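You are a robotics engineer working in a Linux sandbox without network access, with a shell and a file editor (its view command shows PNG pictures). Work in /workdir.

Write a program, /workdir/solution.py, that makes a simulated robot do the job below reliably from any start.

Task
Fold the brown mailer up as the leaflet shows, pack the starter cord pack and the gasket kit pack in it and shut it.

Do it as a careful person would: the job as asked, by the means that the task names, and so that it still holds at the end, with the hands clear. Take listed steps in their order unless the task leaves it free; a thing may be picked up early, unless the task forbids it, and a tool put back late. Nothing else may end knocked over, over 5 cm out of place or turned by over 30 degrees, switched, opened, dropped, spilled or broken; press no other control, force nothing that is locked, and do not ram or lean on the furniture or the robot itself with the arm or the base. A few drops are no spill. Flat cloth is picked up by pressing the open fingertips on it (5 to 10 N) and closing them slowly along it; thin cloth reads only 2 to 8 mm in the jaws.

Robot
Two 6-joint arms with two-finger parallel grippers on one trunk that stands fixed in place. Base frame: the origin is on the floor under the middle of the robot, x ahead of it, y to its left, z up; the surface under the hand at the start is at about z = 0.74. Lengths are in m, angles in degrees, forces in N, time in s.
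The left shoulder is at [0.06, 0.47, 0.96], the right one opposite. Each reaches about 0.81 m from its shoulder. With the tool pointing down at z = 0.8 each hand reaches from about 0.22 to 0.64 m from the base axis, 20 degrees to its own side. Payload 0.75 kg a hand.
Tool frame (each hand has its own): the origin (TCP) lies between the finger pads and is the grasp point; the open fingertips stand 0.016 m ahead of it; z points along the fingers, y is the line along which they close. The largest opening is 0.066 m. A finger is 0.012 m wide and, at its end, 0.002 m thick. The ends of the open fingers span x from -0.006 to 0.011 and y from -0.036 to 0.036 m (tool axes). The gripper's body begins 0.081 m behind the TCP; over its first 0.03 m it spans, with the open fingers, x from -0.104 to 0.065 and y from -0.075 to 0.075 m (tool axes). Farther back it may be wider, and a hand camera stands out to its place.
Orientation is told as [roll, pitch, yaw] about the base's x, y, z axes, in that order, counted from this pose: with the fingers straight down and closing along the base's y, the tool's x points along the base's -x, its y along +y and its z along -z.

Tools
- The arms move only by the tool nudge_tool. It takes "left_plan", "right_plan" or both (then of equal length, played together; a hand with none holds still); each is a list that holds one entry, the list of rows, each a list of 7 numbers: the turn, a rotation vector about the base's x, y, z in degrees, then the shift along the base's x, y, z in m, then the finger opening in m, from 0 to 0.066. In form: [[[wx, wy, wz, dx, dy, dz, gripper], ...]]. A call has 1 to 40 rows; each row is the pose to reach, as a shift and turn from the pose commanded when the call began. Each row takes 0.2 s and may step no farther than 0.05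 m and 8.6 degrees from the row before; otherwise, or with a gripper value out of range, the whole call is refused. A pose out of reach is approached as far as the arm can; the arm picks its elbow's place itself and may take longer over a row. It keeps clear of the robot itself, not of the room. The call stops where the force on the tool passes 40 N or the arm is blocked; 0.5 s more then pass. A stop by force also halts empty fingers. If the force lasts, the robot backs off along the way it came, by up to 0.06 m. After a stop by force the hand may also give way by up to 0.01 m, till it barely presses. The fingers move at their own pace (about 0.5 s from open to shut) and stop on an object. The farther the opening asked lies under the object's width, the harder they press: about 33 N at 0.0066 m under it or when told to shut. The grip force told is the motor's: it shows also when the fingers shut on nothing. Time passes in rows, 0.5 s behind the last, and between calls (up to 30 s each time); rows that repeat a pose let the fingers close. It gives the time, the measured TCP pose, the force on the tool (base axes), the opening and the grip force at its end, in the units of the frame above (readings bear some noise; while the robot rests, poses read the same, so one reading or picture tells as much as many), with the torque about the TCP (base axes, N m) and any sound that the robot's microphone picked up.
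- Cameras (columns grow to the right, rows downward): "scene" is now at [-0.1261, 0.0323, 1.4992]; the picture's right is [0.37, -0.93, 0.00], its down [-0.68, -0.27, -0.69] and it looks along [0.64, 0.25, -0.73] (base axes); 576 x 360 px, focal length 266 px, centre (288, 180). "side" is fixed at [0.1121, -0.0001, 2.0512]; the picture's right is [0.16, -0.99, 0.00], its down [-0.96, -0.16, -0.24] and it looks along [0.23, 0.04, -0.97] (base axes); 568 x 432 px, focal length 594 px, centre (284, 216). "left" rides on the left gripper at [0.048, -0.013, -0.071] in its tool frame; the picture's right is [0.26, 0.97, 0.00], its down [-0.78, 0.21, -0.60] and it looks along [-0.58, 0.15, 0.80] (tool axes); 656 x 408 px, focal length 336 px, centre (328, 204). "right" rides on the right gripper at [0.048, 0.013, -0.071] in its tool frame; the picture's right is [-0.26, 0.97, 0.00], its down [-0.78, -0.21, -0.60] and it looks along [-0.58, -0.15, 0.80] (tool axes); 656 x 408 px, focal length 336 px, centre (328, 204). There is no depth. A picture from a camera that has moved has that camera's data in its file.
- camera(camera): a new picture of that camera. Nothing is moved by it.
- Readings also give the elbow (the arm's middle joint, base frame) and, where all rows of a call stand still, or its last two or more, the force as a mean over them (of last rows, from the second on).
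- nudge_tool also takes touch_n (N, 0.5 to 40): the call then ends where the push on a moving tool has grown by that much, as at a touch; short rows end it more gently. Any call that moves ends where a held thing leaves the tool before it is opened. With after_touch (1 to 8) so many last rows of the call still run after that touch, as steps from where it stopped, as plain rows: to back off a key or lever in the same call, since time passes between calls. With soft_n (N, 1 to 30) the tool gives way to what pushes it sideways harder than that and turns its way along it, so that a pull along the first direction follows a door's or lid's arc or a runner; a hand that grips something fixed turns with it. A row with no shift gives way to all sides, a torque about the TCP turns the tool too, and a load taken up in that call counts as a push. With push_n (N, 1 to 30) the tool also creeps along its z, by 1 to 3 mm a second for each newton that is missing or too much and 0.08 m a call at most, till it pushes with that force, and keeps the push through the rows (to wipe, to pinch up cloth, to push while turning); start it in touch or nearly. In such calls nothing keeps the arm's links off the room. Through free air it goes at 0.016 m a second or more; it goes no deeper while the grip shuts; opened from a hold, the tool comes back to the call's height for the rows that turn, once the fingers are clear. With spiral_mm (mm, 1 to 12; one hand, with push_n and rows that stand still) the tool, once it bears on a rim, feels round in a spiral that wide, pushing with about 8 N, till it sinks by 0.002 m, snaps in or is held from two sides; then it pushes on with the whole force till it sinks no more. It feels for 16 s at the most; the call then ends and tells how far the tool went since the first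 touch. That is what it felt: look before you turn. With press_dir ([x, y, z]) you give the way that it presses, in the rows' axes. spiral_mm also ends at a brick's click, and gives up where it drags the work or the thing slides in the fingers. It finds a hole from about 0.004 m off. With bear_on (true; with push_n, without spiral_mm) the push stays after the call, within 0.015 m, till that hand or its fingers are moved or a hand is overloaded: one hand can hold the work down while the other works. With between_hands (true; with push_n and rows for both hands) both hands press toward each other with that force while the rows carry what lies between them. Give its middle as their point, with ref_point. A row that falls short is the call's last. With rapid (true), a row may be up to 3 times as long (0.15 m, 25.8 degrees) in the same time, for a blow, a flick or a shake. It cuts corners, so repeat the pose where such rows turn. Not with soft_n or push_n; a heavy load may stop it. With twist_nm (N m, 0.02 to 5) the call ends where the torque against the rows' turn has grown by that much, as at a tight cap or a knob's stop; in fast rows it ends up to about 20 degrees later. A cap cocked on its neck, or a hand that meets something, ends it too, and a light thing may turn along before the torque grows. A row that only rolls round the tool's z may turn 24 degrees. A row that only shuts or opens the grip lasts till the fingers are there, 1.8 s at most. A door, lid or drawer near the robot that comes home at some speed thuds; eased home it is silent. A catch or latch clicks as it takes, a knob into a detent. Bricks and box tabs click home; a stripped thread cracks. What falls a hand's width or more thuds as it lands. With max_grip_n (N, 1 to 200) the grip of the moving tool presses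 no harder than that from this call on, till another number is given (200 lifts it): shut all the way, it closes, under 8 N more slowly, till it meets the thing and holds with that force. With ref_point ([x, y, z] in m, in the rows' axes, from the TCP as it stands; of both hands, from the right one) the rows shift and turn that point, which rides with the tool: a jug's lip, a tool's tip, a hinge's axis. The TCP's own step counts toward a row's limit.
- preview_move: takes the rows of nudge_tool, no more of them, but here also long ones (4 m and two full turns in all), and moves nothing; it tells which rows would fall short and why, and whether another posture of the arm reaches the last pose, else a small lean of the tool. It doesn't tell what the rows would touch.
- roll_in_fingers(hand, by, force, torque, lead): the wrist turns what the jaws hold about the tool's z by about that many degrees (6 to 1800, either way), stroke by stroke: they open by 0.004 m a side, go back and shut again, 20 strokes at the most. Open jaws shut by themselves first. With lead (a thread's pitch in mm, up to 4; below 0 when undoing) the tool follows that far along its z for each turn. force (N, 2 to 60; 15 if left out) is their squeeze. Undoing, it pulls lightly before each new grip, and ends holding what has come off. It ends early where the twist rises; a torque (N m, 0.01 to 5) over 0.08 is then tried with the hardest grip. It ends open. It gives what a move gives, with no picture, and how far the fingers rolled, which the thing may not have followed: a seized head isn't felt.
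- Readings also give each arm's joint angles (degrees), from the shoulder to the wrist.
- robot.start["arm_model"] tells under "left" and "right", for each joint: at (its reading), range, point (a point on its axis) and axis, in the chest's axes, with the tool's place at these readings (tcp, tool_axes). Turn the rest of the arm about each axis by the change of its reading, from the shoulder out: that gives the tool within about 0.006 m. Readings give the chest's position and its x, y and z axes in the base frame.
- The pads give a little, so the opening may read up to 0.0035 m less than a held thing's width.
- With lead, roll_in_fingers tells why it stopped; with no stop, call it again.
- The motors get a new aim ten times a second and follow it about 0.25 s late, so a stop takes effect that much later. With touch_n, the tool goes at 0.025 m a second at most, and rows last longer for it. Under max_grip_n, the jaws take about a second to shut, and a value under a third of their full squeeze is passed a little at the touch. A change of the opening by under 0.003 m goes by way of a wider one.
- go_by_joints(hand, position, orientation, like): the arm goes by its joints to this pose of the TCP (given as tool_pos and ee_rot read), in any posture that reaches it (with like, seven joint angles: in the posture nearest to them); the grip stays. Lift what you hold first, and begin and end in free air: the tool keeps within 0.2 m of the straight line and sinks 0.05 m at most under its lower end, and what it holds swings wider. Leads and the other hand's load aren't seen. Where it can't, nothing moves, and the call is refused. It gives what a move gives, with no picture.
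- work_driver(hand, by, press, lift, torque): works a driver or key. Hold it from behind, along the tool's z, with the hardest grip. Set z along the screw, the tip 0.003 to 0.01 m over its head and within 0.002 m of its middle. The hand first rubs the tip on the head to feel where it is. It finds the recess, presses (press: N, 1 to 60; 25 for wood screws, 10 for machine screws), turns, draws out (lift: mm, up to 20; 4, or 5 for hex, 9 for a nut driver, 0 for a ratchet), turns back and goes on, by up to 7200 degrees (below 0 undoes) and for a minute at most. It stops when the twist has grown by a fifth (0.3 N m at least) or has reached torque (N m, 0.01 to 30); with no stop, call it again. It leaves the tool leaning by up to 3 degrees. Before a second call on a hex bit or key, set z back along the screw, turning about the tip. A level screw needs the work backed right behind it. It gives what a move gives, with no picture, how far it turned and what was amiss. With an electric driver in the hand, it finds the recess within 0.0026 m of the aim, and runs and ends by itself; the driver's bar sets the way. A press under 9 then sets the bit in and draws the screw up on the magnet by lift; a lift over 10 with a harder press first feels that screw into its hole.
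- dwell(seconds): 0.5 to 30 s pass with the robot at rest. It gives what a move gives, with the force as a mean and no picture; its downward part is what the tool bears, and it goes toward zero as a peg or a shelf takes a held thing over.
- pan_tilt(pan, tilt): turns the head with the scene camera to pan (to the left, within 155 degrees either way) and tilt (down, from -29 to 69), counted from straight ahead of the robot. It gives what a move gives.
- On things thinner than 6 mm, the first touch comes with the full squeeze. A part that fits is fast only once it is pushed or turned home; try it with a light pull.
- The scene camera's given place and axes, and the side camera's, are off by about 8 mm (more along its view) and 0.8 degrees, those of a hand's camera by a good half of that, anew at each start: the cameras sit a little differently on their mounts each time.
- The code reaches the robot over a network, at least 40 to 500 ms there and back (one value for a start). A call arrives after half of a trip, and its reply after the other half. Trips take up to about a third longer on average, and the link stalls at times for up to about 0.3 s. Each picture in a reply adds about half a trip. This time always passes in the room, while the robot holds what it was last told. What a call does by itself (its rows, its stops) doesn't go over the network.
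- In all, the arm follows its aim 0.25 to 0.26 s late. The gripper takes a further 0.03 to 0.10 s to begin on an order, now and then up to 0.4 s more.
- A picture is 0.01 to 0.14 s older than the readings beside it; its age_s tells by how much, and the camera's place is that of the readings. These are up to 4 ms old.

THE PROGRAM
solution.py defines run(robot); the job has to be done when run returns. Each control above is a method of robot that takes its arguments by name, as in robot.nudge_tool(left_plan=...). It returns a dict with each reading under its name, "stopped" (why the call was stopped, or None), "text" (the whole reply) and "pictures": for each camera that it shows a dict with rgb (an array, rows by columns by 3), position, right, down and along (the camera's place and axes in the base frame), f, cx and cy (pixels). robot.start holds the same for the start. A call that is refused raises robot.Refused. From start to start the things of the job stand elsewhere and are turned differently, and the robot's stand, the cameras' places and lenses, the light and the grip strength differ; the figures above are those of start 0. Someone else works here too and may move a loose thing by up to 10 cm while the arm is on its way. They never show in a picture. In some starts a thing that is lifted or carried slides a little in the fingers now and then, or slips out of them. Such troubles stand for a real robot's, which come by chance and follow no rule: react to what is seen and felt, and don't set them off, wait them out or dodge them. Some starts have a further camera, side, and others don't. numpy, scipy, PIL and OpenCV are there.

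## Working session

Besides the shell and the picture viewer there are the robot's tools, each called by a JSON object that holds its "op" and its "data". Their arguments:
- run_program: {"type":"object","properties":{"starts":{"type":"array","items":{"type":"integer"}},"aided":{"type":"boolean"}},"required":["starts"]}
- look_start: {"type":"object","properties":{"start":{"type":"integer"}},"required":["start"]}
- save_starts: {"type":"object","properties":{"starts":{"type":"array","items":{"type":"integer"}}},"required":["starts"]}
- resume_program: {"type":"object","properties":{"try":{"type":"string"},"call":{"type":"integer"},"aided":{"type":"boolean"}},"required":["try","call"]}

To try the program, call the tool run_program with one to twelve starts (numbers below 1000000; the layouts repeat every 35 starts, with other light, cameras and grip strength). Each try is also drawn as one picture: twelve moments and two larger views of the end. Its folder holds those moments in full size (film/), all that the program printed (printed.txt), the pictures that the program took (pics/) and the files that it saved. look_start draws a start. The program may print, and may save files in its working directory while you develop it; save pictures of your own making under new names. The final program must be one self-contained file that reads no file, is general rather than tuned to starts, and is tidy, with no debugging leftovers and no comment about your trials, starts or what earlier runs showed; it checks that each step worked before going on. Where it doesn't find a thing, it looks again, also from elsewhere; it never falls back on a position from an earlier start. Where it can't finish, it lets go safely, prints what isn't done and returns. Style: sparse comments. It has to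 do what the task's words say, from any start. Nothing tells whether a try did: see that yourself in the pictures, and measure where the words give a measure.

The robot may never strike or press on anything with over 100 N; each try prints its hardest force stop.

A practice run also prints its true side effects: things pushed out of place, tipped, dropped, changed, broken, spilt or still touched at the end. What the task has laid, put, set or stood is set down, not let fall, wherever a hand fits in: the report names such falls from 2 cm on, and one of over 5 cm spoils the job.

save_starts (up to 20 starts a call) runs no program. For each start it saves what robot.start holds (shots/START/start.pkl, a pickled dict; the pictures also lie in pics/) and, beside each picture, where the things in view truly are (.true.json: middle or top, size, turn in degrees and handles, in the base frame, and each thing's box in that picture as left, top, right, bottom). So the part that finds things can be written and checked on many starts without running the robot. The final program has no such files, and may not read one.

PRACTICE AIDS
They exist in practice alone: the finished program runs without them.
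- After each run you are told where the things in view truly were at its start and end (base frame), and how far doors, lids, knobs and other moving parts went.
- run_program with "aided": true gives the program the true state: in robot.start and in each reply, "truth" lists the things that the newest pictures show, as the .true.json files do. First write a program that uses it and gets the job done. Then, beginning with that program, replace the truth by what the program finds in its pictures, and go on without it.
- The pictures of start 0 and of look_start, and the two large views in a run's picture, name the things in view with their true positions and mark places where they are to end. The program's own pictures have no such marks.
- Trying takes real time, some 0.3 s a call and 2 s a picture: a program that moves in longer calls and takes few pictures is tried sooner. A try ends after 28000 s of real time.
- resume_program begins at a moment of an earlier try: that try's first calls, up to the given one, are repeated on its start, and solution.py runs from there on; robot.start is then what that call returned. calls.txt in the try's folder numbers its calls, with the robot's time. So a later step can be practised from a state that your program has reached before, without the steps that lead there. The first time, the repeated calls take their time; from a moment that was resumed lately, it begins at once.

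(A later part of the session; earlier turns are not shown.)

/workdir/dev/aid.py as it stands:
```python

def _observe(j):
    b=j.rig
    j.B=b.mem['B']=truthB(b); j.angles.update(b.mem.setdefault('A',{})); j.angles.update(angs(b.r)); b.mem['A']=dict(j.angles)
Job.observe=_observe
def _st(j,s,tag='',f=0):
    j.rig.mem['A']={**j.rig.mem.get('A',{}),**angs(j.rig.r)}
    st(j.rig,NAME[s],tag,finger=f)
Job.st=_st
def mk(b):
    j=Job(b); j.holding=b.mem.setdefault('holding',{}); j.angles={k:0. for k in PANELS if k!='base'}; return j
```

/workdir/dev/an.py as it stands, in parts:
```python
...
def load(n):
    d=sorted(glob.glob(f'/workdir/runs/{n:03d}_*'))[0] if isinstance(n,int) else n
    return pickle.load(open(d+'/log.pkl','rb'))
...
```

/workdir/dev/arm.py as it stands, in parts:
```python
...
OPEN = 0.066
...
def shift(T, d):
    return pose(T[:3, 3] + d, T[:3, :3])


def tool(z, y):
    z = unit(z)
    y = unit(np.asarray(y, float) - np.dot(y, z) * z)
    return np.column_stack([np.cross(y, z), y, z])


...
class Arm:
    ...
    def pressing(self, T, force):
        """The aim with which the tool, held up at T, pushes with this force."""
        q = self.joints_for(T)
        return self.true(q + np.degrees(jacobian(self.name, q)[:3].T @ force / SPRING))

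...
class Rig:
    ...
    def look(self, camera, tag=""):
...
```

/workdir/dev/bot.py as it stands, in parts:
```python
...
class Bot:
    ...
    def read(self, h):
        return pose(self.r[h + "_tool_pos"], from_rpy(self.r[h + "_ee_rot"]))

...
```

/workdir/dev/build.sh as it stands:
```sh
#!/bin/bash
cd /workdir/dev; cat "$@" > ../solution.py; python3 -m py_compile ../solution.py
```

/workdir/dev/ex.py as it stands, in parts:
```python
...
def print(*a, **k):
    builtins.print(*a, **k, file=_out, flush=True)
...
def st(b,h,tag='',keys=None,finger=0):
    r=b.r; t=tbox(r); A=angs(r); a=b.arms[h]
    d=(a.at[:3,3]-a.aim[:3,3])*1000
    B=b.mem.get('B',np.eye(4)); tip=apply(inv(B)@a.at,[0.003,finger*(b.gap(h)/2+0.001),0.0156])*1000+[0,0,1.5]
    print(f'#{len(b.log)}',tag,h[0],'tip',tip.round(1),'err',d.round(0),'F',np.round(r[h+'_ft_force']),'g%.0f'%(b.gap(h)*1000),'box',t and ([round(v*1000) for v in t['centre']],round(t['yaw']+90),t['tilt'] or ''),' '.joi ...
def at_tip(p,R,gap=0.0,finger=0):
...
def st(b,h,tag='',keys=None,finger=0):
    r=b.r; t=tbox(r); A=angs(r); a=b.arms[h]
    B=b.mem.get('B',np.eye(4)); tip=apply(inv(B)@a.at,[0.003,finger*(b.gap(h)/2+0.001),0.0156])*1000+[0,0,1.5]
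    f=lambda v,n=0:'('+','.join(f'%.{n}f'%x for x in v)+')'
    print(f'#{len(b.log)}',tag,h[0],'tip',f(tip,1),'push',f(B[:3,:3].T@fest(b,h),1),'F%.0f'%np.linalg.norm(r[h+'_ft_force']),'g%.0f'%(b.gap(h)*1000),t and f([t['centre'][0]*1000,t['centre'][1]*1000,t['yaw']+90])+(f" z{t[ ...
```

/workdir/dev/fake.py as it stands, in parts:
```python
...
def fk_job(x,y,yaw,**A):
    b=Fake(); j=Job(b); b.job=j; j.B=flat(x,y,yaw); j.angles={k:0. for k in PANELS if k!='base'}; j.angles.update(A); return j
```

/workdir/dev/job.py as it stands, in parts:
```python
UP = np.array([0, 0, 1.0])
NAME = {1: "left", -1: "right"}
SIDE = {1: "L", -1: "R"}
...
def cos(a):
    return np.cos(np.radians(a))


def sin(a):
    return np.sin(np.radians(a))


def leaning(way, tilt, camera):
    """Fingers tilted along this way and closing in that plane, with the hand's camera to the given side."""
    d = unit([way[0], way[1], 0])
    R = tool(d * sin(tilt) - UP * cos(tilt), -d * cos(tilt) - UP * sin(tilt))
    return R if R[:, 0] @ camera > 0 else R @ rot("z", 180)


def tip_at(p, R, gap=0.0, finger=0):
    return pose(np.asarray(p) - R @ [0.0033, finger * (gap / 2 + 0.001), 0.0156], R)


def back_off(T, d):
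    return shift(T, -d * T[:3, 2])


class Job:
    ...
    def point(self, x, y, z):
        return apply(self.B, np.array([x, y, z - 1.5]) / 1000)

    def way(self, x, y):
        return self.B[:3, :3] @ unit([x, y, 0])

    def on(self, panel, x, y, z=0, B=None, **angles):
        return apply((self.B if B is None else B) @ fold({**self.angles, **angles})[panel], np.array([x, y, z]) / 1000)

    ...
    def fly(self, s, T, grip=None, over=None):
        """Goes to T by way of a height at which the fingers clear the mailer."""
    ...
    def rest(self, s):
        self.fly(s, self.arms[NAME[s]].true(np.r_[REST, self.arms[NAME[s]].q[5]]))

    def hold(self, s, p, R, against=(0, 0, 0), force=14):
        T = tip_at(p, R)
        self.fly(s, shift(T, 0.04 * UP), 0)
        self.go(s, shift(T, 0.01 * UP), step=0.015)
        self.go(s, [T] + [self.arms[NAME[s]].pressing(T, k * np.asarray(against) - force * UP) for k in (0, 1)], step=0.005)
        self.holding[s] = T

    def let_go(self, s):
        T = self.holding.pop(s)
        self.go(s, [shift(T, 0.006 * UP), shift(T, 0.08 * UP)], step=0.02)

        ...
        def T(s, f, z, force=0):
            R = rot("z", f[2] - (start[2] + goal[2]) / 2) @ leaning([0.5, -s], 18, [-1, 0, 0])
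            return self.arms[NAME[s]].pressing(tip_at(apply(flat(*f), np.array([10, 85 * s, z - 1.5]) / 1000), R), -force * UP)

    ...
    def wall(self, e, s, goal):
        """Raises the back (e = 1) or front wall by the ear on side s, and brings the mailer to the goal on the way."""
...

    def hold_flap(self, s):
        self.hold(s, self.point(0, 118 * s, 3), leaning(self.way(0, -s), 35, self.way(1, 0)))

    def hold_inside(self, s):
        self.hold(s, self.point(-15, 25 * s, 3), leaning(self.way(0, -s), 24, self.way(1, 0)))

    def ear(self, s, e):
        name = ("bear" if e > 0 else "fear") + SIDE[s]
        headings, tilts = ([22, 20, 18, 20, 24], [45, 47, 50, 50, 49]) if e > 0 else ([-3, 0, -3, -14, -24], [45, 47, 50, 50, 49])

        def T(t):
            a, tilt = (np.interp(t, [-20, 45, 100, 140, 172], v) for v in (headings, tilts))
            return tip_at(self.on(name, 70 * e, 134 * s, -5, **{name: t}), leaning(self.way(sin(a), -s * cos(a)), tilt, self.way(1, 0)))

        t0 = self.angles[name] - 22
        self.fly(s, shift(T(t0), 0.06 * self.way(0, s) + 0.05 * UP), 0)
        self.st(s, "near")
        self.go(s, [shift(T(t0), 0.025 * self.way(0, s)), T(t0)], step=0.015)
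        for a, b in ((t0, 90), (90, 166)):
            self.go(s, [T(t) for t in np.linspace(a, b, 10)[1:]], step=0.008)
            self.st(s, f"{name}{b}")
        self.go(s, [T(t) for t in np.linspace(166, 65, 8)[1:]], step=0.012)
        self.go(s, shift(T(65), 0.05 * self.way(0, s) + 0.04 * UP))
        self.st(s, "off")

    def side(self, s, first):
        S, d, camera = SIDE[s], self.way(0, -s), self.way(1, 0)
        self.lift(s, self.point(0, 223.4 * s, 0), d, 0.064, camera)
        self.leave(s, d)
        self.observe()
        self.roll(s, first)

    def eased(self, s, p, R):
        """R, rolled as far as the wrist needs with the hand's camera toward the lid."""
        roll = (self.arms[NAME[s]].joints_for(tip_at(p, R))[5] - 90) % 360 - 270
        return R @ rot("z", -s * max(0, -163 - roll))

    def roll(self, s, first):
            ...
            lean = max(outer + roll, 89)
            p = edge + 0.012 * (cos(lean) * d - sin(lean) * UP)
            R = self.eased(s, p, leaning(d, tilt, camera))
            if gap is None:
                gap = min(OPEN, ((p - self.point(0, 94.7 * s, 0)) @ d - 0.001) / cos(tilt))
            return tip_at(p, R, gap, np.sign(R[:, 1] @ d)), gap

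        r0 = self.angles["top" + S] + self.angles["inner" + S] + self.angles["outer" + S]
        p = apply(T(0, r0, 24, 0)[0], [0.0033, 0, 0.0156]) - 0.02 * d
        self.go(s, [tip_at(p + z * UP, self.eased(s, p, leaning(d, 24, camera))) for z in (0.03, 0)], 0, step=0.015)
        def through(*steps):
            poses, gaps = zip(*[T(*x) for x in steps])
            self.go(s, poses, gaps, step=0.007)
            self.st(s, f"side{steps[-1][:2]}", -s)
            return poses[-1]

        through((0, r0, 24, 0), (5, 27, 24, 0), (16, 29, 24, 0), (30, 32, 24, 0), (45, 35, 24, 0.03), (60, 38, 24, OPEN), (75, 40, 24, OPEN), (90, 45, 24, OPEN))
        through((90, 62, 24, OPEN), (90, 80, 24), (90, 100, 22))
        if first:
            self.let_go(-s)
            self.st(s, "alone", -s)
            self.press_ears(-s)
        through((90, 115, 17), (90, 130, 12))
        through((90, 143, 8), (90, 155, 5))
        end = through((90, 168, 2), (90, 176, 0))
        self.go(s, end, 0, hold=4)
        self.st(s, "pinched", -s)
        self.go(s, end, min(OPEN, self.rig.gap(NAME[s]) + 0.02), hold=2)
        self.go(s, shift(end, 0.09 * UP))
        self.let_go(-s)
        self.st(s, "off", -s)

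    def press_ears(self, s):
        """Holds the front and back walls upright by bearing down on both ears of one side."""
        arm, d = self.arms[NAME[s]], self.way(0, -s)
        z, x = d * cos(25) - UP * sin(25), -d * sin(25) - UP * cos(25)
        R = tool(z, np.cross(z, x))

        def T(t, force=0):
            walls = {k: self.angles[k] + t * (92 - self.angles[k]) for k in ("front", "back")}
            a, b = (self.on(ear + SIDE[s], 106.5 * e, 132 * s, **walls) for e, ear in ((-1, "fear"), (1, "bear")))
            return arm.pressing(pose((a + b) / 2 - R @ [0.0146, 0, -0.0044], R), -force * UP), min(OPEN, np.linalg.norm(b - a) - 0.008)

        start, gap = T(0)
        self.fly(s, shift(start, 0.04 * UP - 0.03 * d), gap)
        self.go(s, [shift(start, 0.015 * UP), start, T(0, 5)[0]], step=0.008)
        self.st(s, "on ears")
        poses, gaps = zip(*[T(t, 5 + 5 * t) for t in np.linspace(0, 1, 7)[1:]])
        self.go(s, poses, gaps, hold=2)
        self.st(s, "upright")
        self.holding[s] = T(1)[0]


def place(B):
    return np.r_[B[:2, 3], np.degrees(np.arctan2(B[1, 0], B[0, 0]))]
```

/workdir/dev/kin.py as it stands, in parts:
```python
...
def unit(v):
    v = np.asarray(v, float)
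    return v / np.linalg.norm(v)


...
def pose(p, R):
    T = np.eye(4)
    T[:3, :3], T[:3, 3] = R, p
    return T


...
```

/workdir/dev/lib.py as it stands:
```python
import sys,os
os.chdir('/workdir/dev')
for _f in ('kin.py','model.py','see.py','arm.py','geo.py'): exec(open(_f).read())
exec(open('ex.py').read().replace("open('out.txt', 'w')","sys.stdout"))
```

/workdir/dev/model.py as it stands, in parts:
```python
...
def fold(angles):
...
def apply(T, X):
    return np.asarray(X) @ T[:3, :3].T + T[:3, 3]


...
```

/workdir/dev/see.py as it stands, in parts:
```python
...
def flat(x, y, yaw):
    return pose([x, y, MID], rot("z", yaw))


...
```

```bash
cd /workdir/dev; python3 - <<'E'
s=open('job.py').read()
s=s.replace('''    def hold_flap(self, s):
        self.hold(s, self.point(0, 118 * s, 3), leaning(self.way(0, -s), 35, self.way(1, 0)))
''','''    def slide(self, s, goal):
        """Slides the mailer to the goal by its front wall."""
        grip = fold(self.angles)["front"] @ pose(np.array([-108, 35 * s, 0]) / 1000, tool([1, 0, 0], [0, 0, -s]))
        self.fly(s, back_off(self.B @ grip, 0.05), 0.04)
        self.go(s, self.B @ grip, step=0.015)
        self.go(s, self.B @ grip, 0, hold=3)
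        self.st(s, "gripped")
        self.go(s, flat(*goal) @ grip, step=0.012, turn=5)
        self.go(s, flat(*goal) @ grip, 0.03, hold=2)
        self.go(s, back_off(flat(*goal) @ grip, 0.05))
        self.st(s, "slid")
        self.B = flat(*goal)
''')
s=s.replace("([22, 20, 18, 20, 24], [45, 47, 50, 50, 49]) if e > 0","([22, 20, 18, 20, 24], [45, 47, 50, 50, 49]) if e > 0")
open('job.py','w').write(s)
E
cat > t32.py <<'E'
from fake import *
for s in (1,-1):
    j=fk_job(.36,0.0,-8,front=75,back=72); j.rig.box=True; j.rig.skip=('front',); j.ceiling=.11
    j.slide(s,[.39,0,0])
E
python3 t32.py
cat > e18.py <<'E'
def go(b,robot):
    j=mk(b); j.ceiling=.11; b.look('scene'); j.observe(); j.st(1,'start')
    j.slide(1,[.39,0,0]); j.observe()
    j.hold_inside(1); j.observe()
    j.ear(-1,1); j.observe(); j.ear(-1,-1); j.observe()
    j.let_go(1); j.rest(1); j.hold_inside(-1); b.look('side'); j.observe()
    j.ear(1,1); j.observe(); j.ear(1,-1); j.observe()
    j.side(1,True); j.rest(-1); j.hold_inside(1); b.look('side'); j.observe()
    j.side(-1,False)
E
echo "40 49" > resume.txt; ./build.sh kin.py model.py see.py arm.py ex.py job.py aid.py e18.py
```

```text
gripped  l:q3>93 q4 -18..0 q5 45..63 q6 35..160 | 
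slid  l:q3>86 q4 -18..-17 q5 50..56 q6 165..165 | 
gripped  r:q3>84 q4 -18..0 q5 54..63 q6 35..177 | r:body/plate:20
slid  r:q3>86 q4 -18..-17 q5 50..56 q6 165..165 | r:f-/fearR:24
```

```bash
cd /workdir/dev; sed -i 's/tool(\[1, 0, 0\], \[0, 0, -s\]))/tool([1, 0, 0], [0, 0, s]))/' job.py; python3 t32.py;  ./build.sh kin.py model.py see.py arm.py ex.py job.py aid.py e18.py
```

```text
gripped  l:q3>93 q4 -18..-2 q5 45..62 q6 -21..28 | 
slid  l:q3>86 q4 -18..-17 q5 50..56 q6 -15..-15 | 
gripped  r:q3>84 q4 -18..-2 q5 54..63 q6 -4..31 | r:body/plate:20
slid  r:q3>86 q4 -18..-17 q5 50..56 q6 -15..-15 | r:f+/fearR:20
```

{"op": "resume_program", "data": {"try": "040_start4", "call": 49, "aided": true}}

```text
start 4: the program ran to its end; ended at 325 s after 74 calls; force stops 1, the hardest at 40 N; side effects: mailer left inner is still touched; picture: runs/041_start4/film.png
truly, at the start (base frame, m): brown mailer middle [0.304, -0.021, 0.741], turned -88.0 degrees; starter cord pack middle [0.364, 0.355, 0.749], turned -8.0 degrees; brown mailer inside top [0.308, -0.021, 0.743], turned -88.0 degrees; gasket kit pack middle [0.498, -0.245, 0.749], turned 27.0 degrees; brown mailer left back ear middle [0.386, 0.097, 0.741], turned to 0.0 degrees (shut 90.0, open 0.0); brown mailer left inner wall middle [0.296, 0.173, 0.741], turned to 0.0 degrees (shut 90.0, open 0.0); brown mailer left wall top middle [0.297, 0.139, 0.741], turned to 0.0 degrees (shut 90.0, open 0.0); brown mailer left outer wall middle [0.299, 0.104, 0.741], turned to -0.0 degrees (shut 90.0, open 0.0); brown mailer left lid wing middle [0.474, 0.091, 0.741], turned to 0.0 degrees (shut 90.0, open 0.0); brown mailer right outer wall middle [0.309, -0.146, 0.741], turned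 to -0.0 degrees (shut 90.0, open 0.0); brown mailer right front ear middle [0.222, -0.14, 0.741], turned to -0.0 degrees (shut 90.0, open 0.0); brown mailer left front ear middle [0.213, 0.09, 0.741], turned to -0.0 degrees (shut 90.0, open 0.0); brown mailer front wall middle [0.217, -0.025, 0.741], turned to 0.0 degrees (shut 90.0, open 0.0); brown mailer back wall middle [0.392, -0.017, 0.741], turned to -0.0 degrees (shut 90.0, open 0.0); brown mailer right wall top middle [0.311, -0.181, 0.741], turned to 0.0 degrees (shut 90.0, open 0.0); brown mailer right back ear middle [0.396, -0.132, 0.741], turned to 0.0 degrees (shut 90.0, open 0.0)
truly, at the end (base frame, m): brown mailer middle [0.385, 0.016, 0.741], turned -90.0 degrees; starter cord pack middle [0.364, 0.355, 0.749], turned -8.0 degrees; brown mailer inside top [0.389, 0.016, 0.743], turned -90.0 degrees; gasket kit pack middle [0.498, -0.245, 0.749], turned 27.0 degrees; brown mailer front wall middle [0.325, 0.017, 0.772], turned to 83.2 degrees (shut 90.0, open 0.0); brown mailer right inner wall middle [0.384, -0.178, 0.742], turned to -0.2 degrees (shut 90.0, open 0.0); brown mailer right wall top middle [0.384, -0.143, 0.742], turned to -0.3 degrees (shut 90.0, open 0.0); brown mailer back wall middle [0.447, 0.016, 0.773], turned to 80.0 degrees (shut 90.0, open 0.0); brown mailer left back ear middle [0.427, 0.091, 0.775], turned to 126.1 degrees (shut 90.0, open 0.0); brown mailer left inner wall middle [0.386, 0.112, 0.804], turned to 83.0 degrees (shut 90.0, open 0.0); brown mailer left outer wall middle [0.386, 0.127, 0.768], turned to 57.7 degrees (shut 90.0, open 0.0); brown mailer right front ear middle [0.349, -0.077, 0.774], turned to 82.3 degrees (shut 90.0, open 0.0); brown mailer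 left wall top middle [0.386, 0.143, 0.798], turned to 35.3 degrees (shut 90.0, open 0.0); brown mailer right outer wall middle [0.384, -0.109, 0.742], turned to 0.3 degrees (shut 90.0, open 0.0); brown mailer right back ear middle [0.422, -0.077, 0.776], turned to 82.2 degrees (shut 90.0, open 0.0); brown mailer lid middle [0.463, 0.016, 0.858], turned to -0.6 degrees (shut 90.0, open 0.0)
truly, parts that move: brown mailer left back ear turns from 90 (shut) to 0 (open) degrees: 0 at the start, -19.7 to 167.7 on the way, 126.1 at the end; brown mailer left inner wall turns from 90 (shut) to 0 (open) degrees: 0 at the start, 0 to 115.3 on the way, 83 at the end; brown mailer left wall top turns from 90 (shut) to 0 (open) degrees: 0 at the start, 0 to 71 on the way, 35.3 at the end; brown mailer left outer wall turns from 90 (shut) to 0 (open) degrees: -0 at the start, -0 to 92.9 on the way, 57.7 at the end; brown mailer left lid wing turns from 90 (shut) to 0 (open) degrees: 0 at the start, 0 to 0 on the way, 0 at the end; brown mailer right outer wall turns from 90 (shut) to 0 (open) degrees: -0 at the start, -0 to 9.6 on the way, 0.3 at the end; brown mailer right front ear turns from 90 (shut) to 0 (open) degrees: -0 at the start, -24.5 to 162.5 on the way, 82.3 at the end; brown mailer left front ear turns from 90 (shut) to 0 (open) degrees: -0 at the start, -13.9 to 162.7 on the way, 110.9 at the end
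```

```bash
cat $(ls -d /workdir/runs/* | tail -1)/out.txt
```

```text
resumed 40 49 118.8 120.8
#50 start l tip (-21.8,223.0,213.3) push (-0.3,0.2,1.7) F7 g40 (366,6,-4) bearL=4 bearR=-1 fearL=-4 innerL=1 topL=1 wingR=1 
#53 gripped l tip (-65.5,38.0,36.1) push (0.2,0.0,0.2) F10 g2 (366,8,-4) back=72 bearL=4 fearL=-4 front=76 innerL=1 topL=1 wingR=1 
#56 slid l tip (-57.7,30.4,82.0) push (-0.6,0.8,2.9) F7 g30 (387,4,1) back=71 bearL=4 bearR=-1 fearL=-4 front=77 innerL=1 topL=1 
#60 near r tip (79.0,-189.0,57.2) push (4.3,3.5,-3.0) F4 g0 (386,5,1) back=71 bearL=4 bearR=-1 fearL=-4 front=77 wingR=1 
#62 bearR90 r tip (19.0,-97.0,26.3) push (0.2,0.8,0.7) F11 g0 (386,6,1) back=73 bearL=4 bearR=83 fearL=-4 front=77 wingR=1 
#63 bearR166 r tip (44.0,-48.1,17.4) push (0.4,-0.6,1.2) F13 g0 (386,6,1) back=66 bearL=4 bearR=165 fearL=-4 front=77 wingR=1 
#65 off r tip (25.0,-161.3,66.7) push (-2.2,-3.1,2.1) F12 g0 (386,6,1) back=65 bearL=4 bearR=85 fearL=-4 front=77 wingR=1 
#66 near r tip (-81.3,-189.4,57.2) push (-0.6,-2.0,3.7) F3 g0 (386,6,1) back=65 bearL=4 bearR=85 fearL=-4 front=77 
#68 fearR90 r tip (-18.9,-96.2,24.5) push (2.0,2.9,-1.8) F11 g0 (386,6,1) back=65 bearL=4 bearR=85 fearL=-4 fearR=84 front=76 wingR=1 
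#69 fearR166 r tip (-44.1,-50.1,18.5) push (0.3,2.1,-1.1) F13 g0 (386,6,1) back=65 bearL=4 bearR=85 fearL=-4 fearR=162 front=70 
#71 off r tip (-23.4,-163.8,63.9) push (0.9,1.7,-1.4) F12 g0 (386,6,1) back=65 bearL=4 bearR=85 fearL=-4 fearR=84 front=70 wingR=1 
#80 near l tip (78.3,192.7,53.8) push (0.8,-1.6,0.4) F5 g0 (386,5,1) back=65 bearL=4 bearR=85 fearL=-4 fearR=84 front=70 
#82 bearL90 l tip (22.5,96.1,32.2) push (0.9,-1.6,-0.9) F11 g0 (386,4,1) back=65 bearL=84 bearR=85 fearL=-4 fearR=84 front=70 
#83 bearL166 l tip (49.3,49.5,19.2) push (-2.1,1.6,1.9) F12 g0 (386,4,1) back=62 bearL=167 bearR=85 fearL=-4 fearR=84 front=70 
#85 off l tip (26.4,165.4,68.9) push (4.0,-4.8,-3.0) F10 g0 (386,4,1) back=62 bearL=86 bearR=85 fearL=-4 fearR=84 front=70 
#86 near l tip (-85.8,190.3,52.6) push (1.3,-2.0,1.6) F5 g0 (386,4,1) back=62 bearL=86 bearR=85 fearL=-4 fearR=83 front=70 
#88 fearL90 l tip (-19.7,96.4,28.3) push (0.1,-1.0,0.1) F12 g0 (386,4,1) back=62 bearL=86 bearR=85 fearL=83 fearR=83 front=73 
#89 fearL166 l tip (-44.7,50.2,20.2) push (-0.3,-2.0,-1.2) F11 g0 (386,4,1) back=62 bearL=86 bearR=85 fearL=163 fearR=83 front=70 
#91 off l tip (-26.8,163.5,68.5) push (1.6,-2.6,-2.7) F11 g0 (386,4,1) back=62 bearL=86 bearR=85 fearL=84 fearR=83 front=70 
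#95 pushed l tip (0.3,222.2,0.5) push (-0.7,-5.3,-3.7) F13 g66 (386,4,1) back=62 bearL=86 bearR=85 fearL=84 fearR=83 front=70 
#96 lifted l tip (-0.9,197.3,48.5) push (-0.4,-2.3,-0.6) F8 g66 (386,3,1) back=62 bearL=86 bearR=85 fearL=84 fearR=83 front=70 innerL=28 outerL=6 topL=19 
#99 side(90, 45) l tip (-10.3,122.3,80.0) push (-0.6,-0.8,-0.2) F12 g66 (386,3,1) back=62 bearL=92 bearR=85 fearL=93 fearR=83 front=70 innerL=21 outerL=91 topL=18 
#100 side(90, 100) l tip (-11.0,93.8,43.3) push (-0.5,0.9,-0.6) F14 g58 (386,3,1) back=62 bearL=101 bearR=85 fearL=103 fearR=83 front=70 innerL=37 outerL=92 topL=55 
#101 alone l tip (-10.8,93.3,42.8) push (-0.9,1.8,0.4) F12 g58 (386,3,1) back=62 bearL=102 bearR=85 fearL=104 fearR=83 front=70 innerL=37 outerL=93 topL=55 
#103 on ears r tip (3.8,-72.1,65.0) push (0.5,0.7,-4.7) F13 g66 (386,3,1) back=62 bearL=102 bearR=85 fearL=104 fearR=83 front=70 innerL=37 outerL=93 topL=55 wingR=1 
#104 upright r tip (1.7,-73.5,55.0) push (1.1,3.6,-12.9) F23 g16 (386,3,1) bearL=95 bearR=82 fearL=93 fearR=83 front=80 innerL=36 outerL=90 topL=58 wingR=1 
#105 side(90, 130) l tip (-11.5,93.8,31.6) push (0.2,-0.1,-2.2) F12 g46 (386,3,1) bearL=90 bearR=83 fearL=93 fearR=83 front=80 innerL=54 outerL=89 topL=71 wingR=1 
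#106 side(90, 155) l tip (-11.9,94.6,24.9) push (0.7,-0.6,-3.8) F10 g32 (386,2,1) back=88 bearL=89 bearR=83 fearL=89 fearR=84 front=80 innerL=87 outerL=88 topL=65 wingR=1 
#107 side(90, 176) l tip (-10.7,91.6,24.1) push (0.5,0.1,-6.3) F11 g15 (387,1,1) back=88 bearL=90 bearR=85 fearL=90 fearR=85 front=80 innerL=107 outerL=90 topL=65 wingR=1 
#108 pinched l tip (-10.6,90.9,22.7) push (0.5,-0.8,-5.5) F17 g8 (387,1,1) back=88 bearL=90 bearR=85 fearL=90 fearR=85 front=81 innerL=115 outerL=90 topL=65 wingR=1 
#111 off l tip (-11.9,103.8,108.0) push (0.1,-0.8,-1.1) F6 g28 (387,3,0) bearL=86 bearR=82 fearL=84 fearR=82 front=79 innerL=63 outerL=52 outerR=1 topL=36 wingR=1 
#119 pushed r tip (-1.0,-221.3,-0.0) push (-0.1,4.6,-3.1) F14 g66 (387,4,0) back=75 bearL=104 bearR=82 fearL=92 fearR=82 front=80 innerL=86 outerL=51 topL=31 
#120 lifted r tip (-2.5,-198.5,46.3) push (-0.6,3.1,0.7) F10 g66 (385,16,0) back=79 bearL=124 bearR=82 fearL=110 fearR=82 front=82 innerL=85 innerR=12 outerL=58 outerR=10 topL=32 topR=13 
STOP stopped in row 3 (right hand): the force on the tool passed its limit at 40 N (the readings are from after the stop); the commanded pose is now the measured one
^^
  File "solution.py", line 749, in side
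    self.roll(s, first)
    ~~~~~~~~~^^^^^^^^^^
  File "solution.py", line 777, in roll
    through((0, r0, 24, 0), (5, 27, 24, 0), (16, 29, 24, 0), (30, 32, 24, 0), (45, 35, 24, 0.03), (60, 38, 24, OPEN), (75, 40, 24, OPEN), (90, 45, 24, OPEN))
    ~~~~~~~^^^^^^^^^^^^^^^^^^^^^^^^^^^^^^^^^^^^^^^^^^^^^^^^^^^^^^^^^^^^^^^^^^^^^^^^^^^^^^^^^^^^^^^^^^^^^^^^^^^^^^^^^^^^^^^^^^^^^^^^^^^^^^^^^^^^^^^^^^^^^^^^^^
  File "solution.py", line 773, in through
    self.go(s, poses, gaps, step=0.007)
    ~~~~~~~^^^^^^^^^^^^^^^^^^^^^^^^^^^^
  File "solution.py", line 603, in go
    raise Failed(f"the {h} hand was stopped")
<run_path>.Failed: the right hand was stopped
```

```bash
cd /workdir/dev; python3 - <<'E'
s=open('job.py').read()
s=s.replace("z, x = d * cos(25) - UP * sin(25), -d * sin(25) - UP * cos(25)","z, x = d * cos(23) - UP * sin(23), -d * sin(23) - UP * cos(23)")
s=s.replace("R @ [0.0146, 0, -0.0044], R), -force * UP), min(OPEN, np.linalg.norm(b - a) - 0.008)","R @ [0.017, 0, -0.012], R), -force * UP), OPEN * (1 - t)")
s=s.replace("start, T(0, 5)[0]], step=0.008)","start, T(0, 11)[0]], step=0.008)").replace("T(t, 5 + 5 * t)","T(t, 11)")
a=s.index("        through((0, r0, 24, 0), (5"); b=s.index("        through((90, 115, 17)")
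s=s[:a]+'''        if not getattr(self, "skip", 0):
            p = apply(T(0, r0, 24, 0)[0], [0.0033, 0, 0.0156]) - 0.02 * d
            self.go(s, [tip_at(p + z * UP, self.eased(s, p, leaning(d, 24, camera))) for z in (0.03, 0)], 0, step=0.015)
            through((0, r0, 24, 0), (5, 27, 24, 0), (16, 29, 24, 0), (30, 32, 24, 0), (45, 35, 24, 0.03), (60, 38, 24, OPEN), (75, 40, 24, OPEN), (90, 45, 24, OPEN))
            through((90, 62, 24, OPEN), (90, 80, 24), (90, 100, 22))
            if first:
                self.let_go(-s)
                self.st(s, "alone", -s)
        self.skip = 0
        if first:
            self.press_ears(-s)
'''+s[b:]
a=s.index("        p = apply(T(0, r0, 24, 0)[0]"); b=s.index("        def through")
s=s[:a]+s[b:]
open('job.py','w').write(s)
s=open('ex.py').read()
s=s.replace("r.get('sound') or '')","[l for l in r['text'].splitlines() if 'sound' in l or 'click' in l] or '')").replace("[-700:]","[-300:]")
open('ex.py','w').write(s)
E
sed -n '/def roll/,/def press/p' job.py | head -32
cat > e18.py <<'E'
def go(b,robot):
    j=mk(b); j.ceiling=.11; j.observe(); j.st(1,'start'); j.skip=1
    j.roll(1,True); j.observe()
    if j.angles['outerL']<80: return
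    j.rest(-1); j.hold_inside(1); b.look('side'); j.observe()
    j.side(-1,False)
E
echo "41 101" > resume.txt; ./build.sh kin.py model.py see.py arm.py ex.py job.py aid.py e18.py
```

```text
    def roll(self, s, first):
        S, d, camera = SIDE[s], self.way(0, -s), self.way(1, 0)

        def T(outer, roll, tilt, gap=None):
            edge = self.on("inner" + S, -12, 223.4 * s, -3.5, **{"outer" + S: outer, "top" + S: roll / 2, "inner" + S: roll / 2})
            lean = max(outer + roll, 89)
            p = edge + 0.012 * (cos(lean) * d - sin(lean) * UP)
            R = self.eased(s, p, leaning(d, tilt, camera))
            if gap is None:
                gap = min(OPEN, ((p - self.point(0, 94.7 * s, 0)) @ d - 0.001) / cos(tilt))
            return tip_at(p, R, gap, np.sign(R[:, 1] @ d)), gap

        r0 = self.angles["top" + S] + self.angles["inner" + S] + self.angles["outer" + S]
        def through(*steps):
            poses, gaps = zip(*[T(*x) for x in steps])
            self.go(s, poses, gaps, step=0.007)
            self.st(s, f"side{steps[-1][:2]}", -s)
            return poses[-1]

        if not getattr(self, "skip", 0):
            p = apply(T(0, r0, 24, 0)[0], [0.0033, 0, 0.0156]) - 0.02 * d
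            self.go(s, [tip_at(p + z * UP, self.eased(s, p, leaning(d, 24, camera))) for z in (0.03, 0)], 0, step=0.015)
            through((0, r0, 24, 0), (5, 27, 24, 0), (16, 29, 24, 0), (30, 32, 24, 0), (45, 35, 24, 0.03), (60, 38, 24, OPEN), (75, 40, 24, OPEN), (90, 45, 24, OPEN))
            through((90, 62, 24, OPEN), (90, 80, 24), (90, 100, 22))
            if first:
                self.let_go(-s)
                self.st(s, "alone", -s)
        self.skip = 0
        if first:
            self.press_ears(-s)
        through((90, 115, 17), (90, 130, 12))
        through((90, 143, 8), (90, 155, 5))
```

{"op": "resume_program", "data": {"try": "041_start4", "call": 101, "aided": true}}

```text
start 4: the program ran to its end; ended at 288 s after 5 calls; force stops 0; side effects: mailer left side is still touched; mailer left inner is still touched; mailer right front ear is still touched; mailer right back ear is still touched; picture: runs/042_start4/film.png
truly, at the start (base frame, m): brown mailer middle [0.304, -0.021, 0.741], turned -88.0 degrees; starter cord pack middle [0.364, 0.355, 0.749], turned -8.0 degrees; brown mailer inside top [0.308, -0.021, 0.743], turned -88.0 degrees; gasket kit pack middle [0.498, -0.245, 0.749], turned 27.0 degrees; brown mailer left back ear middle [0.386, 0.097, 0.741], turned to 0.0 degrees (shut 90.0, open 0.0); brown mailer left inner wall middle [0.296, 0.173, 0.741], turned to 0.0 degrees (shut 90.0, open 0.0); brown mailer left wall top middle [0.297, 0.139, 0.741], turned to 0.0 degrees (shut 90.0, open 0.0); brown mailer left outer wall middle [0.299, 0.104, 0.741], turned to -0.0 degrees (shut 90.0, open 0.0); brown mailer left lid wing middle [0.474, 0.091, 0.741], turned to 0.0 degrees (shut 90.0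, open 0.0); brown mailer right outer wall middle [0.309, -0.146, 0.741], turned to -0.0 degrees (shut 90.0, open 0.0); brown mailer right front ear middle [0.222, -0.14, 0.741], turned to -0.0 degrees (shut 90.0, open 0.0); brown mailer left front ear middle [0.213, 0.09, 0.741], turned to -0.0 degrees (shut 90.0, open 0.0); brown mailer front wall middle [0.217, -0.025, 0.741], turned to 0.0 degrees (shut 90.0, open 0.0); brown mailer back wall middle [0.392, -0.017, 0.741], turned to -0.0 degrees (shut 90.0, open 0.0); brown mailer right wall top middle [0.311, -0.181, 0.741], turned to 0.0 degrees (shut 90.0, open 0.0); brown mailer right back ear middle [0.396, -0.132, 0.741], turned to 0.0 degrees (shut 90.0, open 0.0)
truly, at the end (base frame, m): brown mailer middle [0.387, -0.002, 0.741], turned -89.0 degrees; starter cord pack middle [0.364, 0.355, 0.749], turned -8.0 degrees; brown mailer inside top [0.391, -0.002, 0.743], turned -89.0 degrees; gasket kit pack middle [0.498, -0.245, 0.749], turned 27.0 degrees; brown mailer left inner wall middle [0.386, 0.07, 0.781], turned to 88.7 degrees (shut 90.0, open 0.0); brown mailer left outer wall middle [0.385, 0.092, 0.773], turned to 90.1 degrees (shut 90.0, open 0.0); brown mailer left front ear middle [0.348, 0.087, 0.776], turned to 92.6 degrees (shut 90.0, open 0.0); brown mailer left wall top middle [0.386, 0.088, 0.806], turned to 61.2 degrees (shut 90.0, open 0.0); brown mailer right back ear middle [0.419, -0.094, 0.771], turned to 83.8 degrees (shut 90.0, open 0.0); brown mailer right front ear middle [0.351, -0.093, 0.776], turned to 87.0 degrees (shut 90.0, open 0.0); brown mailer left back ear middle [0.416, 0.089, 0.771], turned to 89.6 degrees (shut 90.0, open 0.0); brown mailer right outer wall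 middle [0.389, -0.127, 0.742], turned to 0.2 degrees (shut 90.0, open 0.0); brown mailer right lid wing middle [0.443, -0.106, 0.86], turned to 0.8 degrees (shut 90.0, open 0.0); brown mailer front wall middle [0.324, -0.003, 0.772], turned to 79.1 degrees (shut 90.0, open 0.0); brown mailer right wall top middle [0.389, -0.161, 0.742], turned to 0.2 degrees (shut 90.0, open 0.0); brown mailer back wall middle [0.443, -0.001, 0.773], turned to 91.1 degrees (shut 90.0, open 0.0)
truly, parts that move: brown mailer left back ear turns from 90 (shut) to 0 (open) degrees: 0 at the start, 0 to 166.6 on the way, 89.6 at the end; brown mailer left inner wall turns from 90 (shut) to 0 (open) degrees: 0 at the start, 0 to 88.7 on the way, 88.7 at the end; brown mailer left wall top turns from 90 (shut) to 0 (open) degrees: 0 at the start, 0 to 66.1 on the way, 61.2 at the end; brown mailer left outer wall turns from 90 (shut) to 0 (open) degrees: -0 at the start, -0 to 92.5 on the way, 90.1 at the end; brown mailer left lid wing turns from 90 (shut) to 0 (open) degrees: 0 at the start, -2.9 to 0 on the way, -2.2 at the end; brown mailer right outer wall turns from 90 (shut) to 0 (open) degrees: -0 at the start, -0 to 0.2 on the way, 0.2 at the end; brown mailer right front ear turns from 90 (shut) to 0 (open) degrees: -0 at the start, -0.2 to 163.4 on the way, 87 at the end; brown mailer left front ear turns from 90 (shut) to 0 (open) degrees: -0 at the start, -3.7 to 162.2 on the way, 92.6 at the end
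```

```bash
cat $(ls -d /workdir/runs/* | tail -1)/out.txt
```

```text
resumed 41 101 275.8 278.4
#101 start l tip (-10.2,67.5,55.8) push (-0.1,0.6,-1.7) F11 g58 (385,1,1) back=62 bearL=102 bearR=85 fearL=105 fearR=84 front=70 innerL=31 outerL=92 topL=60 
#103 on ears r tip (5.1,-64.3,63.6) push (-1.4,-2.2,-8.6) F20 g65 (386,1,1) back=61 bearL=102 bearR=84 fearL=105 fearR=83 front=72 innerL=31 outerL=92 topL=60 wingR=1 
#104 upright r tip (0.2,-67.2,47.6) push (0.3,1.9,-9.6) F21 g0 (386,1,1) bearL=90 bearR=80 fearL=92 fearR=82 front=80 innerL=30 outerL=90 topL=62 wingL=-3 wingR=1 
#105 side(90, 130) l tip (-10.4,94.2,32.0) push (-0.2,-0.5,-2.5) F14 g46 (386,1,1) bearL=90 bearR=80 fearL=94 fearR=83 front=80 innerL=60 outerL=90 topL=66 wingL=-2 wingR=1 
STOP stopped in row 2 (left hand): the held thing left the tool; the commanded pose is now the measured one
55, 5))
    ~~~~~~~^^^^^^^^^^^^^^^^^^^^^^^^^^^^
  File "solution.py", line 771, in through
    self.go(s, poses, gaps, step=0.007)
    ~~~~~~~^^^^^^^^^^^^^^^^^^^^^^^^^^^^
  File "solution.py", line 603, in go
    raise Failed(f"the {h} hand was stopped")
<run_path>.Failed: the left hand was stopped
```

```bash
cd /workdir/dev; python3 - <<'E'
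import pickle
L=pickle.load(open('/workdir/runs/042_start4/lite.pkl','rb'))
for i in range(103,106): print(i+1,L[i]['time'],L[i]['left_finger_gap'],L[i]['left_grasp_force'],L[i]['left_tool_pos'],L[i]['right_tool_pos'],L[i]['right_ft_force'])
print(L[-1]['text'][:600]); print(L[-1].keys())
L=pickle.load(open('/workdir/runs/041_start4/lite.pkl','rb'))
for i in range(98,110): print(i+1,L[i]['time'],L[i]['left_finger_gap'],L[i]['left_grasp_force'])
E
```

```text
104 284.9 0.058 0.1 [0.377, 0.079, 0.8142] [0.3985, -0.0836, 0.8036] [-3.5, -3.2, 20.2]
105 286.6 0.0459 2.2 [0.3742, 0.0815, 0.7958] [0.3985, -0.0832, 0.8035] [-2.1, -2.8, 19.5]
106 288.1 0.0312 2.3 [0.3716, 0.0841, 0.7863] [0.3989, -0.0834, 0.8041] [0.3, 0.0, 1.3]
time: 288.1
left_tool_pos: [0.3716, 0.0841, 0.7863]
left_ee_rot: [7.4, -3.1, -177.6]
left_ft_force: [6.3, -6.2, 1.5]
left_ft_torque: [0.2, 0.19, -0.04]
left_finger_gap: 0.0312
left_grasp_force: 2.3
left_joint angles: [48.3, 39.2, 0.0, 85.5, 9.0, 51.8, -134.6]
left_elbow: [0.216, 0.2964, 1.1525]
right_tool_pos: [0.3989, -0.0834, 0.8041]
right_ee_rot: [8.7, -66.6, 77.8]
right_ft_force: [0.3, 0.0, 1.3]
right_ft_torque: [-0.31, -0.05, -0.07]
right_finger_gap: 0.0
right_grasp_force: 22.8
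right_joint angles: [31.6, 41.4, 0.0, 109.8, 109.4, 53.5, -146.7]
right_elbow: [0.2675, -0.345, 1.1441]
left joi
dict_keys(['stopped', 'text', 'time', 'left_tool_pos', 'left_ee_rot', 'left_ft_force', 'left_ft_torque', 'left_finger_gap', 'left_grasp_force', 'left_joint angles', 'left_elbow', 'right_tool_pos', 'right_ee_rot', 'right_ft_force', 'right_ft_torque', 'right_finger_gap', 'right_grasp_force', 'right_joint angles', 'right_elbow', "left joints allow a turn about the tool's z of", 'chest position', 'chest axes', 'head pan, tilt', 'stopped in row 2 (left hand)', 'truth', 'state'])
99 273.7 0.066 0.1
100 276.3 0.058 0.3
101 278.4 0.0581 0.4
102 282.0 0.0581 0.1
103 284.6 0.0581 0.3
104 287.0 0.0582 0.9
105 288.6 0.0465 1.1
106 290.5 0.0317 0.8
107 291.7 0.0148 3.9
108 293.6 0.0082 26.3
109 295.0 0.0286 0.5
110 296.6 0.0283 0.1
```

```bash
cd /workdir/dev
python3 - <<'E'
s=open('job.py').read()
a=s.index("        through((90, 115, 17)"); b=s.index("        self.st(s, \"pinched\"")
s=s[:a]+'''        end = through((90, 115, 17), (90, 130, 12), (90, 143, 8), (90, 155, 5), (90, 168, 2), (90, 176, 0), (90, 180, 0, 0), hold=4)
'''+s[b:]
s=s.replace("def through(*steps):","def through(*steps, hold=0):").replace("self.go(s, poses, gaps, step=0.007)","self.go(s, poses, gaps, step=0.007, hold=hold)")
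a=s.index("        def T(t, force=0):\n            walls"); b=s.index("def place(B)")
s=s[:a]+'''        def T(front, back, force=0, raised=0):
            a, b = (self.on(ear + SIDE[s], 108 * e, 129 * s, front=front, back=back) for e, ear in ((-1, "fear"), (1, "bear")))
            gap = min(OPEN, np.linalg.norm(b - a) - 0.002)
            along = unit(b - a - raised * UP)
            R = tool(z - (z @ along) * along, -s * along)
            return arm.pressing(pose(b - along * (gap / 2 + 0.001) - R @ [0.012, 0, -0.01], R), -force * UP), gap

        front, back = self.angles["front"], self.angles["back"]
        middle = max(back, 147 - front)
        start, gap = T(front, back, 0, 0.006)
        self.fly(s, shift(start, 0.04 * UP - 0.03 * d), gap)
        self.go(s, [shift(start, 0.015 * UP), start, T(front, back, 6, 0.006)[0], T(front, middle, 6, 0.006)[0], T(front, middle, 11)[0]], step=0.006)
        self.st(s, "on ears")
        poses, gaps = zip(*[T(*w, 11) for w in np.linspace([front, middle], [96, 96], 6)[1:]])
        self.go(s, poses, gaps, hold=2)
        self.st(s, "upright")
        self.holding[s] = T(90, 90)[0]


'''+s[b:]
s=s.replace('''        z, x = d * cos(23) - UP * sin(23), -d * sin(23) - UP * cos(23)
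        R = tool(z, np.cross(z, x))
''','''        z = d * cos(23) - UP * sin(23)
''')
s=s.replace("self.on(ear + SIDE[s], 108 * e, 129 * s, front=front, back=back)","self.on(ear + SIDE[s], 108 * e, 129 * s, front=front, back=back)")
open('job.py','w').write(s)
E
cat > t32.py <<'E'
from fake import *
for s in (1,-1):
    j=fk_job(.386,0.0,0,front=70,back=62,fearL=84,fearR=84,bearL=84,bearR=84); j.rig.box=True; j.rig.skip=(); j.ceiling=.11
    j.press_ears(s); print(j.arms[NAME[s]].aim[:3,:3].round(2), j.arms[NAME[s]].grip)
E
python3 t32.py
```

```text
on ears  l:q3>108 q4 14..106 q5 54..62 q6 29..39 | l:d405/table:-33 l:f-/bearL:-1 l:d405/innerL:-1 l:f+/fearL:-1 l:f-/base:13
upright  l:q3>110 q4 106..108 q5 54..54 q6 25..29 | l:d405/table:-45 l:f-/bearL:-1 l:f+/fearL:-1 l:d405/innerL:-1 l:f-/base:1
[[ 0.01 -1.   -0.01]
 [-0.45 -0.   -0.89]
 [ 0.89  0.01 -0.45]] 0.023085811854813287
on ears  r:q3>108 q4 14..106 q5 54..62 q6 29..39 | r:d405/table:-33 r:f+/bearR:-1 r:f-/fearR:-1 r:d405/innerR:-1 r:f+/base:13
upright  r:q3>110 q4 106..108 q5 54..54 q6 25..29 | r:d405/table:-45 r:f+/bearR:-1 r:f-/fearR:-1 r:d405/innerR:-1 r:f+/base:1
[[ 0.01  1.   -0.01]
 [ 0.45 -0.    0.89]
 [ 0.89 -0.01 -0.45]] 0.023085811854813287
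```

```bash
cd /workdir/dev; sed -i 's/along, -s \* along)/along, s * along)/' job.py; python3 t32.py | head -2;  ./build.sh kin.py model.py see.py arm.py ex.py job.py aid.py e18.py
```

```text
on ears  l:q3>107 q4 -0..105 q5 52..63 q6 -147..35 | l:f-/fearL:-1 l:f+/bearL:-1 l:cam/innerL:15 l:f-/front:17 l:body/wingL:17
upright  l:q3>110 q4 105..107 q5 52..53 q6 -152..-147 | l:f+/bearL:-1 l:f-/fearL:-1 l:cam/innerL:2 l:cam/table:5 l:cam/topL:12Traceback (most recent call last):
  File "/workdir/dev/t32.py", line 4, in <module>
    j.press_ears(s); print(j.arms[NAME[s]].aim[:3,:3].round(2), j.arms[NAME[s]].grip)
                     ~~~~~^^^^^^^^^^^^^^^^^^^^^^^^^^^^^^^^^^^^^^^^^^^^^^^^^^^^^^^^^^^
  File "<string>", line 5, in print
BrokenPipeError: [Errno 32] Broken pipe
Exception ignored on flushing sys.stdout:
BrokenPipeError: [Errno 32] Broken pipe
```

{"op": "resume_program", "data": {"try": "041_start4", "call": 101, "aided": true}}

```text
start 4: the program ran to its end; ended at 295 s after 7 calls; force stops 0; side effects: none; picture: runs/043_start4/film.png
truly, at the start (base frame, m): brown mailer middle [0.304, -0.021, 0.741], turned -88.0 degrees; starter cord pack middle [0.364, 0.355, 0.749], turned -8.0 degrees; brown mailer inside top [0.308, -0.021, 0.743], turned -88.0 degrees; gasket kit pack middle [0.498, -0.245, 0.749], turned 27.0 degrees; brown mailer left back ear middle [0.386, 0.097, 0.741], turned to 0.0 degrees (shut 90.0, open 0.0); brown mailer left inner wall middle [0.296, 0.173, 0.741], turned to 0.0 degrees (shut 90.0, open 0.0); brown mailer left wall top middle [0.297, 0.139, 0.741], turned to 0.0 degrees (shut 90.0, open 0.0); brown mailer left outer wall middle [0.299, 0.104, 0.741], turned to -0.0 degrees (shut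 90.0, open 0.0); brown mailer left lid wing middle [0.474, 0.091, 0.741], turned to 0.0 degrees (shut 90.0, open 0.0); brown mailer right outer wall middle [0.309, -0.146, 0.741], turned to -0.0 degrees (shut 90.0, open 0.0); brown mailer right front ear middle [0.222, -0.14, 0.741], turned to -0.0 degrees (shut 90.0, open 0.0); brown mailer left front ear middle [0.213, 0.09, 0.741], turned to -0.0 degrees (shut 90.0, open 0.0); brown mailer front wall middle [0.217, -0.025, 0.741], turned to 0.0 degrees (shut 90.0, open 0.0); brown mailer back wall middle [0.392, -0.017, 0.741], turned to -0.0 degrees (shut 90.0, open 0.0); brown mailer right wall top middle [0.311, -0.181, 0.741], turned to 0.0 degrees (shut 90.0, open 0.0); brown mailer right back ear middle [0.396, -0.132, 0.741], turned to 0.0 degrees (shut 90.0, open 0.0)
truly, at the end (base frame, m): brown mailer middle [0.386, 0.0, 0.741], turned -91.0 degrees; starter cord pack middle [0.364, 0.355, 0.749], turned -8.0 degrees; brown mailer inside top [0.39, 0.0, 0.743], turned -91.0 degrees; gasket kit pack middle [0.498, -0.245, 0.749], turned 27.0 degrees; brown mailer left inner wall middle [0.387, 0.108, 0.816], turned to 59.5 degrees (shut 90.0, open 0.0); brown mailer left wall top middle [0.387, 0.133, 0.794], turned to 32.8 degrees (shut 90.0, open 0.0); brown mailer left front ear middle [0.343, 0.093, 0.778], turned to 83.5 degrees (shut 90.0, open 0.0); brown mailer right lid wing middle [0.475, -0.106, 0.855], turned to 0.2 degrees (shut 90.0, open 0.0); brown mailer left outer wall middle [0.387, 0.113, 0.766], turned to 51.5 degrees (shut 90.0, open 0.0); brown mailer left back ear middle [0.428, 0.092, 0.778], turned to 84.9 degrees (shut 90.0, open 0.0); brown mailer left lid wing middle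 [0.478, 0.105, 0.855], turned to -1.2 degrees (shut 90.0, open 0.0); brown mailer right back ear middle [0.426, -0.094, 0.777], turned to 81.3 degrees (shut 90.0, open 0.0); brown mailer right front ear middle [0.34, -0.097, 0.778], turned to 71.5 degrees (shut 90.0, open 0.0); brown mailer lid middle [0.476, -0.001, 0.854], turned to -0.8 degrees (shut 90.0, open 0.0); brown mailer front wall middle [0.319, 0.001, 0.771], turned to 70.2 degrees (shut 90.0, open 0.0); brown mailer right outer wall middle [0.384, -0.125, 0.742], turned to 0.8 degrees (shut 90.0, open 0.0)
truly, parts that move: brown mailer left back ear turns from 90 (shut) to 0 (open) degrees: 0 at the start, 0 to 104.7 on the way, 84.9 at the end; brown mailer left inner wall turns from 90 (shut) to 0 (open) degrees: 0 at the start, 0 to 110.6 on the way, 59.5 at the end; brown mailer left wall top turns from 90 (shut) to 0 (open) degrees: 0 at the start, 0 to 60.3 on the way, 32.8 at the end; brown mailer left outer wall turns from 90 (shut) to 0 (open) degrees: -0 at the start, -0 to 92.4 on the way, 51.5 at the end; brown mailer left lid wing turns from 90 (shut) to 0 (open) degrees: 0 at the start, -3.2 to 0 on the way, -1.2 at the end; brown mailer right outer wall turns from 90 (shut) to 0 (open) degrees: -0 at the start, -0 to 0.8 on the way, 0.8 at the end; brown mailer right front ear turns from 90 (shut) to 0 (open) degrees: -0 at the start, -0 to 84 on the way, 71.5 at the end; brown mailer left front ear turns from 90 (shut) to 0 (open) degrees: -0 at the start, -0 to 104.8 on the way, 83.5 at the end
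```

```bash
cat $(ls -d /workdir/runs/* | tail -1)/out.txt
```

```text
resumed 41 101 275.8 278.4
#101 start l tip (-10.2,67.5,55.8) push (-0.1,0.6,-1.7) F11 g58 (385,1,1) back=62 bearL=102 bearR=85 fearL=105 fearR=84 front=70 innerL=31 outerL=92 topL=60 
#103 on ears r tip (5.0,-66.6,64.1) push (-6.0,-6.1,-9.3) F22 g66 (384,1,-1) back=67 bearL=105 bearR=86 fearL=105 fearR=72 front=70 innerL=31 outerL=92 topL=59 wingR=1 
#104 upright r tip (1.0,-64.7,57.1) push (0.3,0.4,-15.8) F33 g22 (384,1,-1) back=91 bearL=91 bearR=86 fearL=100 fearR=72 front=70 innerL=32 outerL=90 topL=60 wingL=-3 wingR=1 
#105 side(90, 180) l tip (-7.9,92.6,36.8) push (2.4,-3.1,-19.3) F30 g28 (385,0,-1) back=92 bearL=90 bearR=88 fearL=90 fearR=72 front=70 innerL=111 outerL=90 topL=35 wingL=-3 wingR=1 
#105 pinched l tip (-7.9,92.6,36.8) push (2.4,-3.1,-19.3) F30 g28 (385,0,-1) back=92 bearL=90 bearR=88 fearL=90 fearR=72 front=70 innerL=111 outerL=90 topL=35 wingL=-3 wingR=1 
#108 off l tip (-10.5,108.7,105.0) push (-1.3,0.9,1.8) F6 g48 (386,0,-1) bearL=85 bearR=81 fearL=84 fearR=72 front=70 innerL=60 lid=-1 outerL=52 outerR=1 topL=33 wingL=-1 
```

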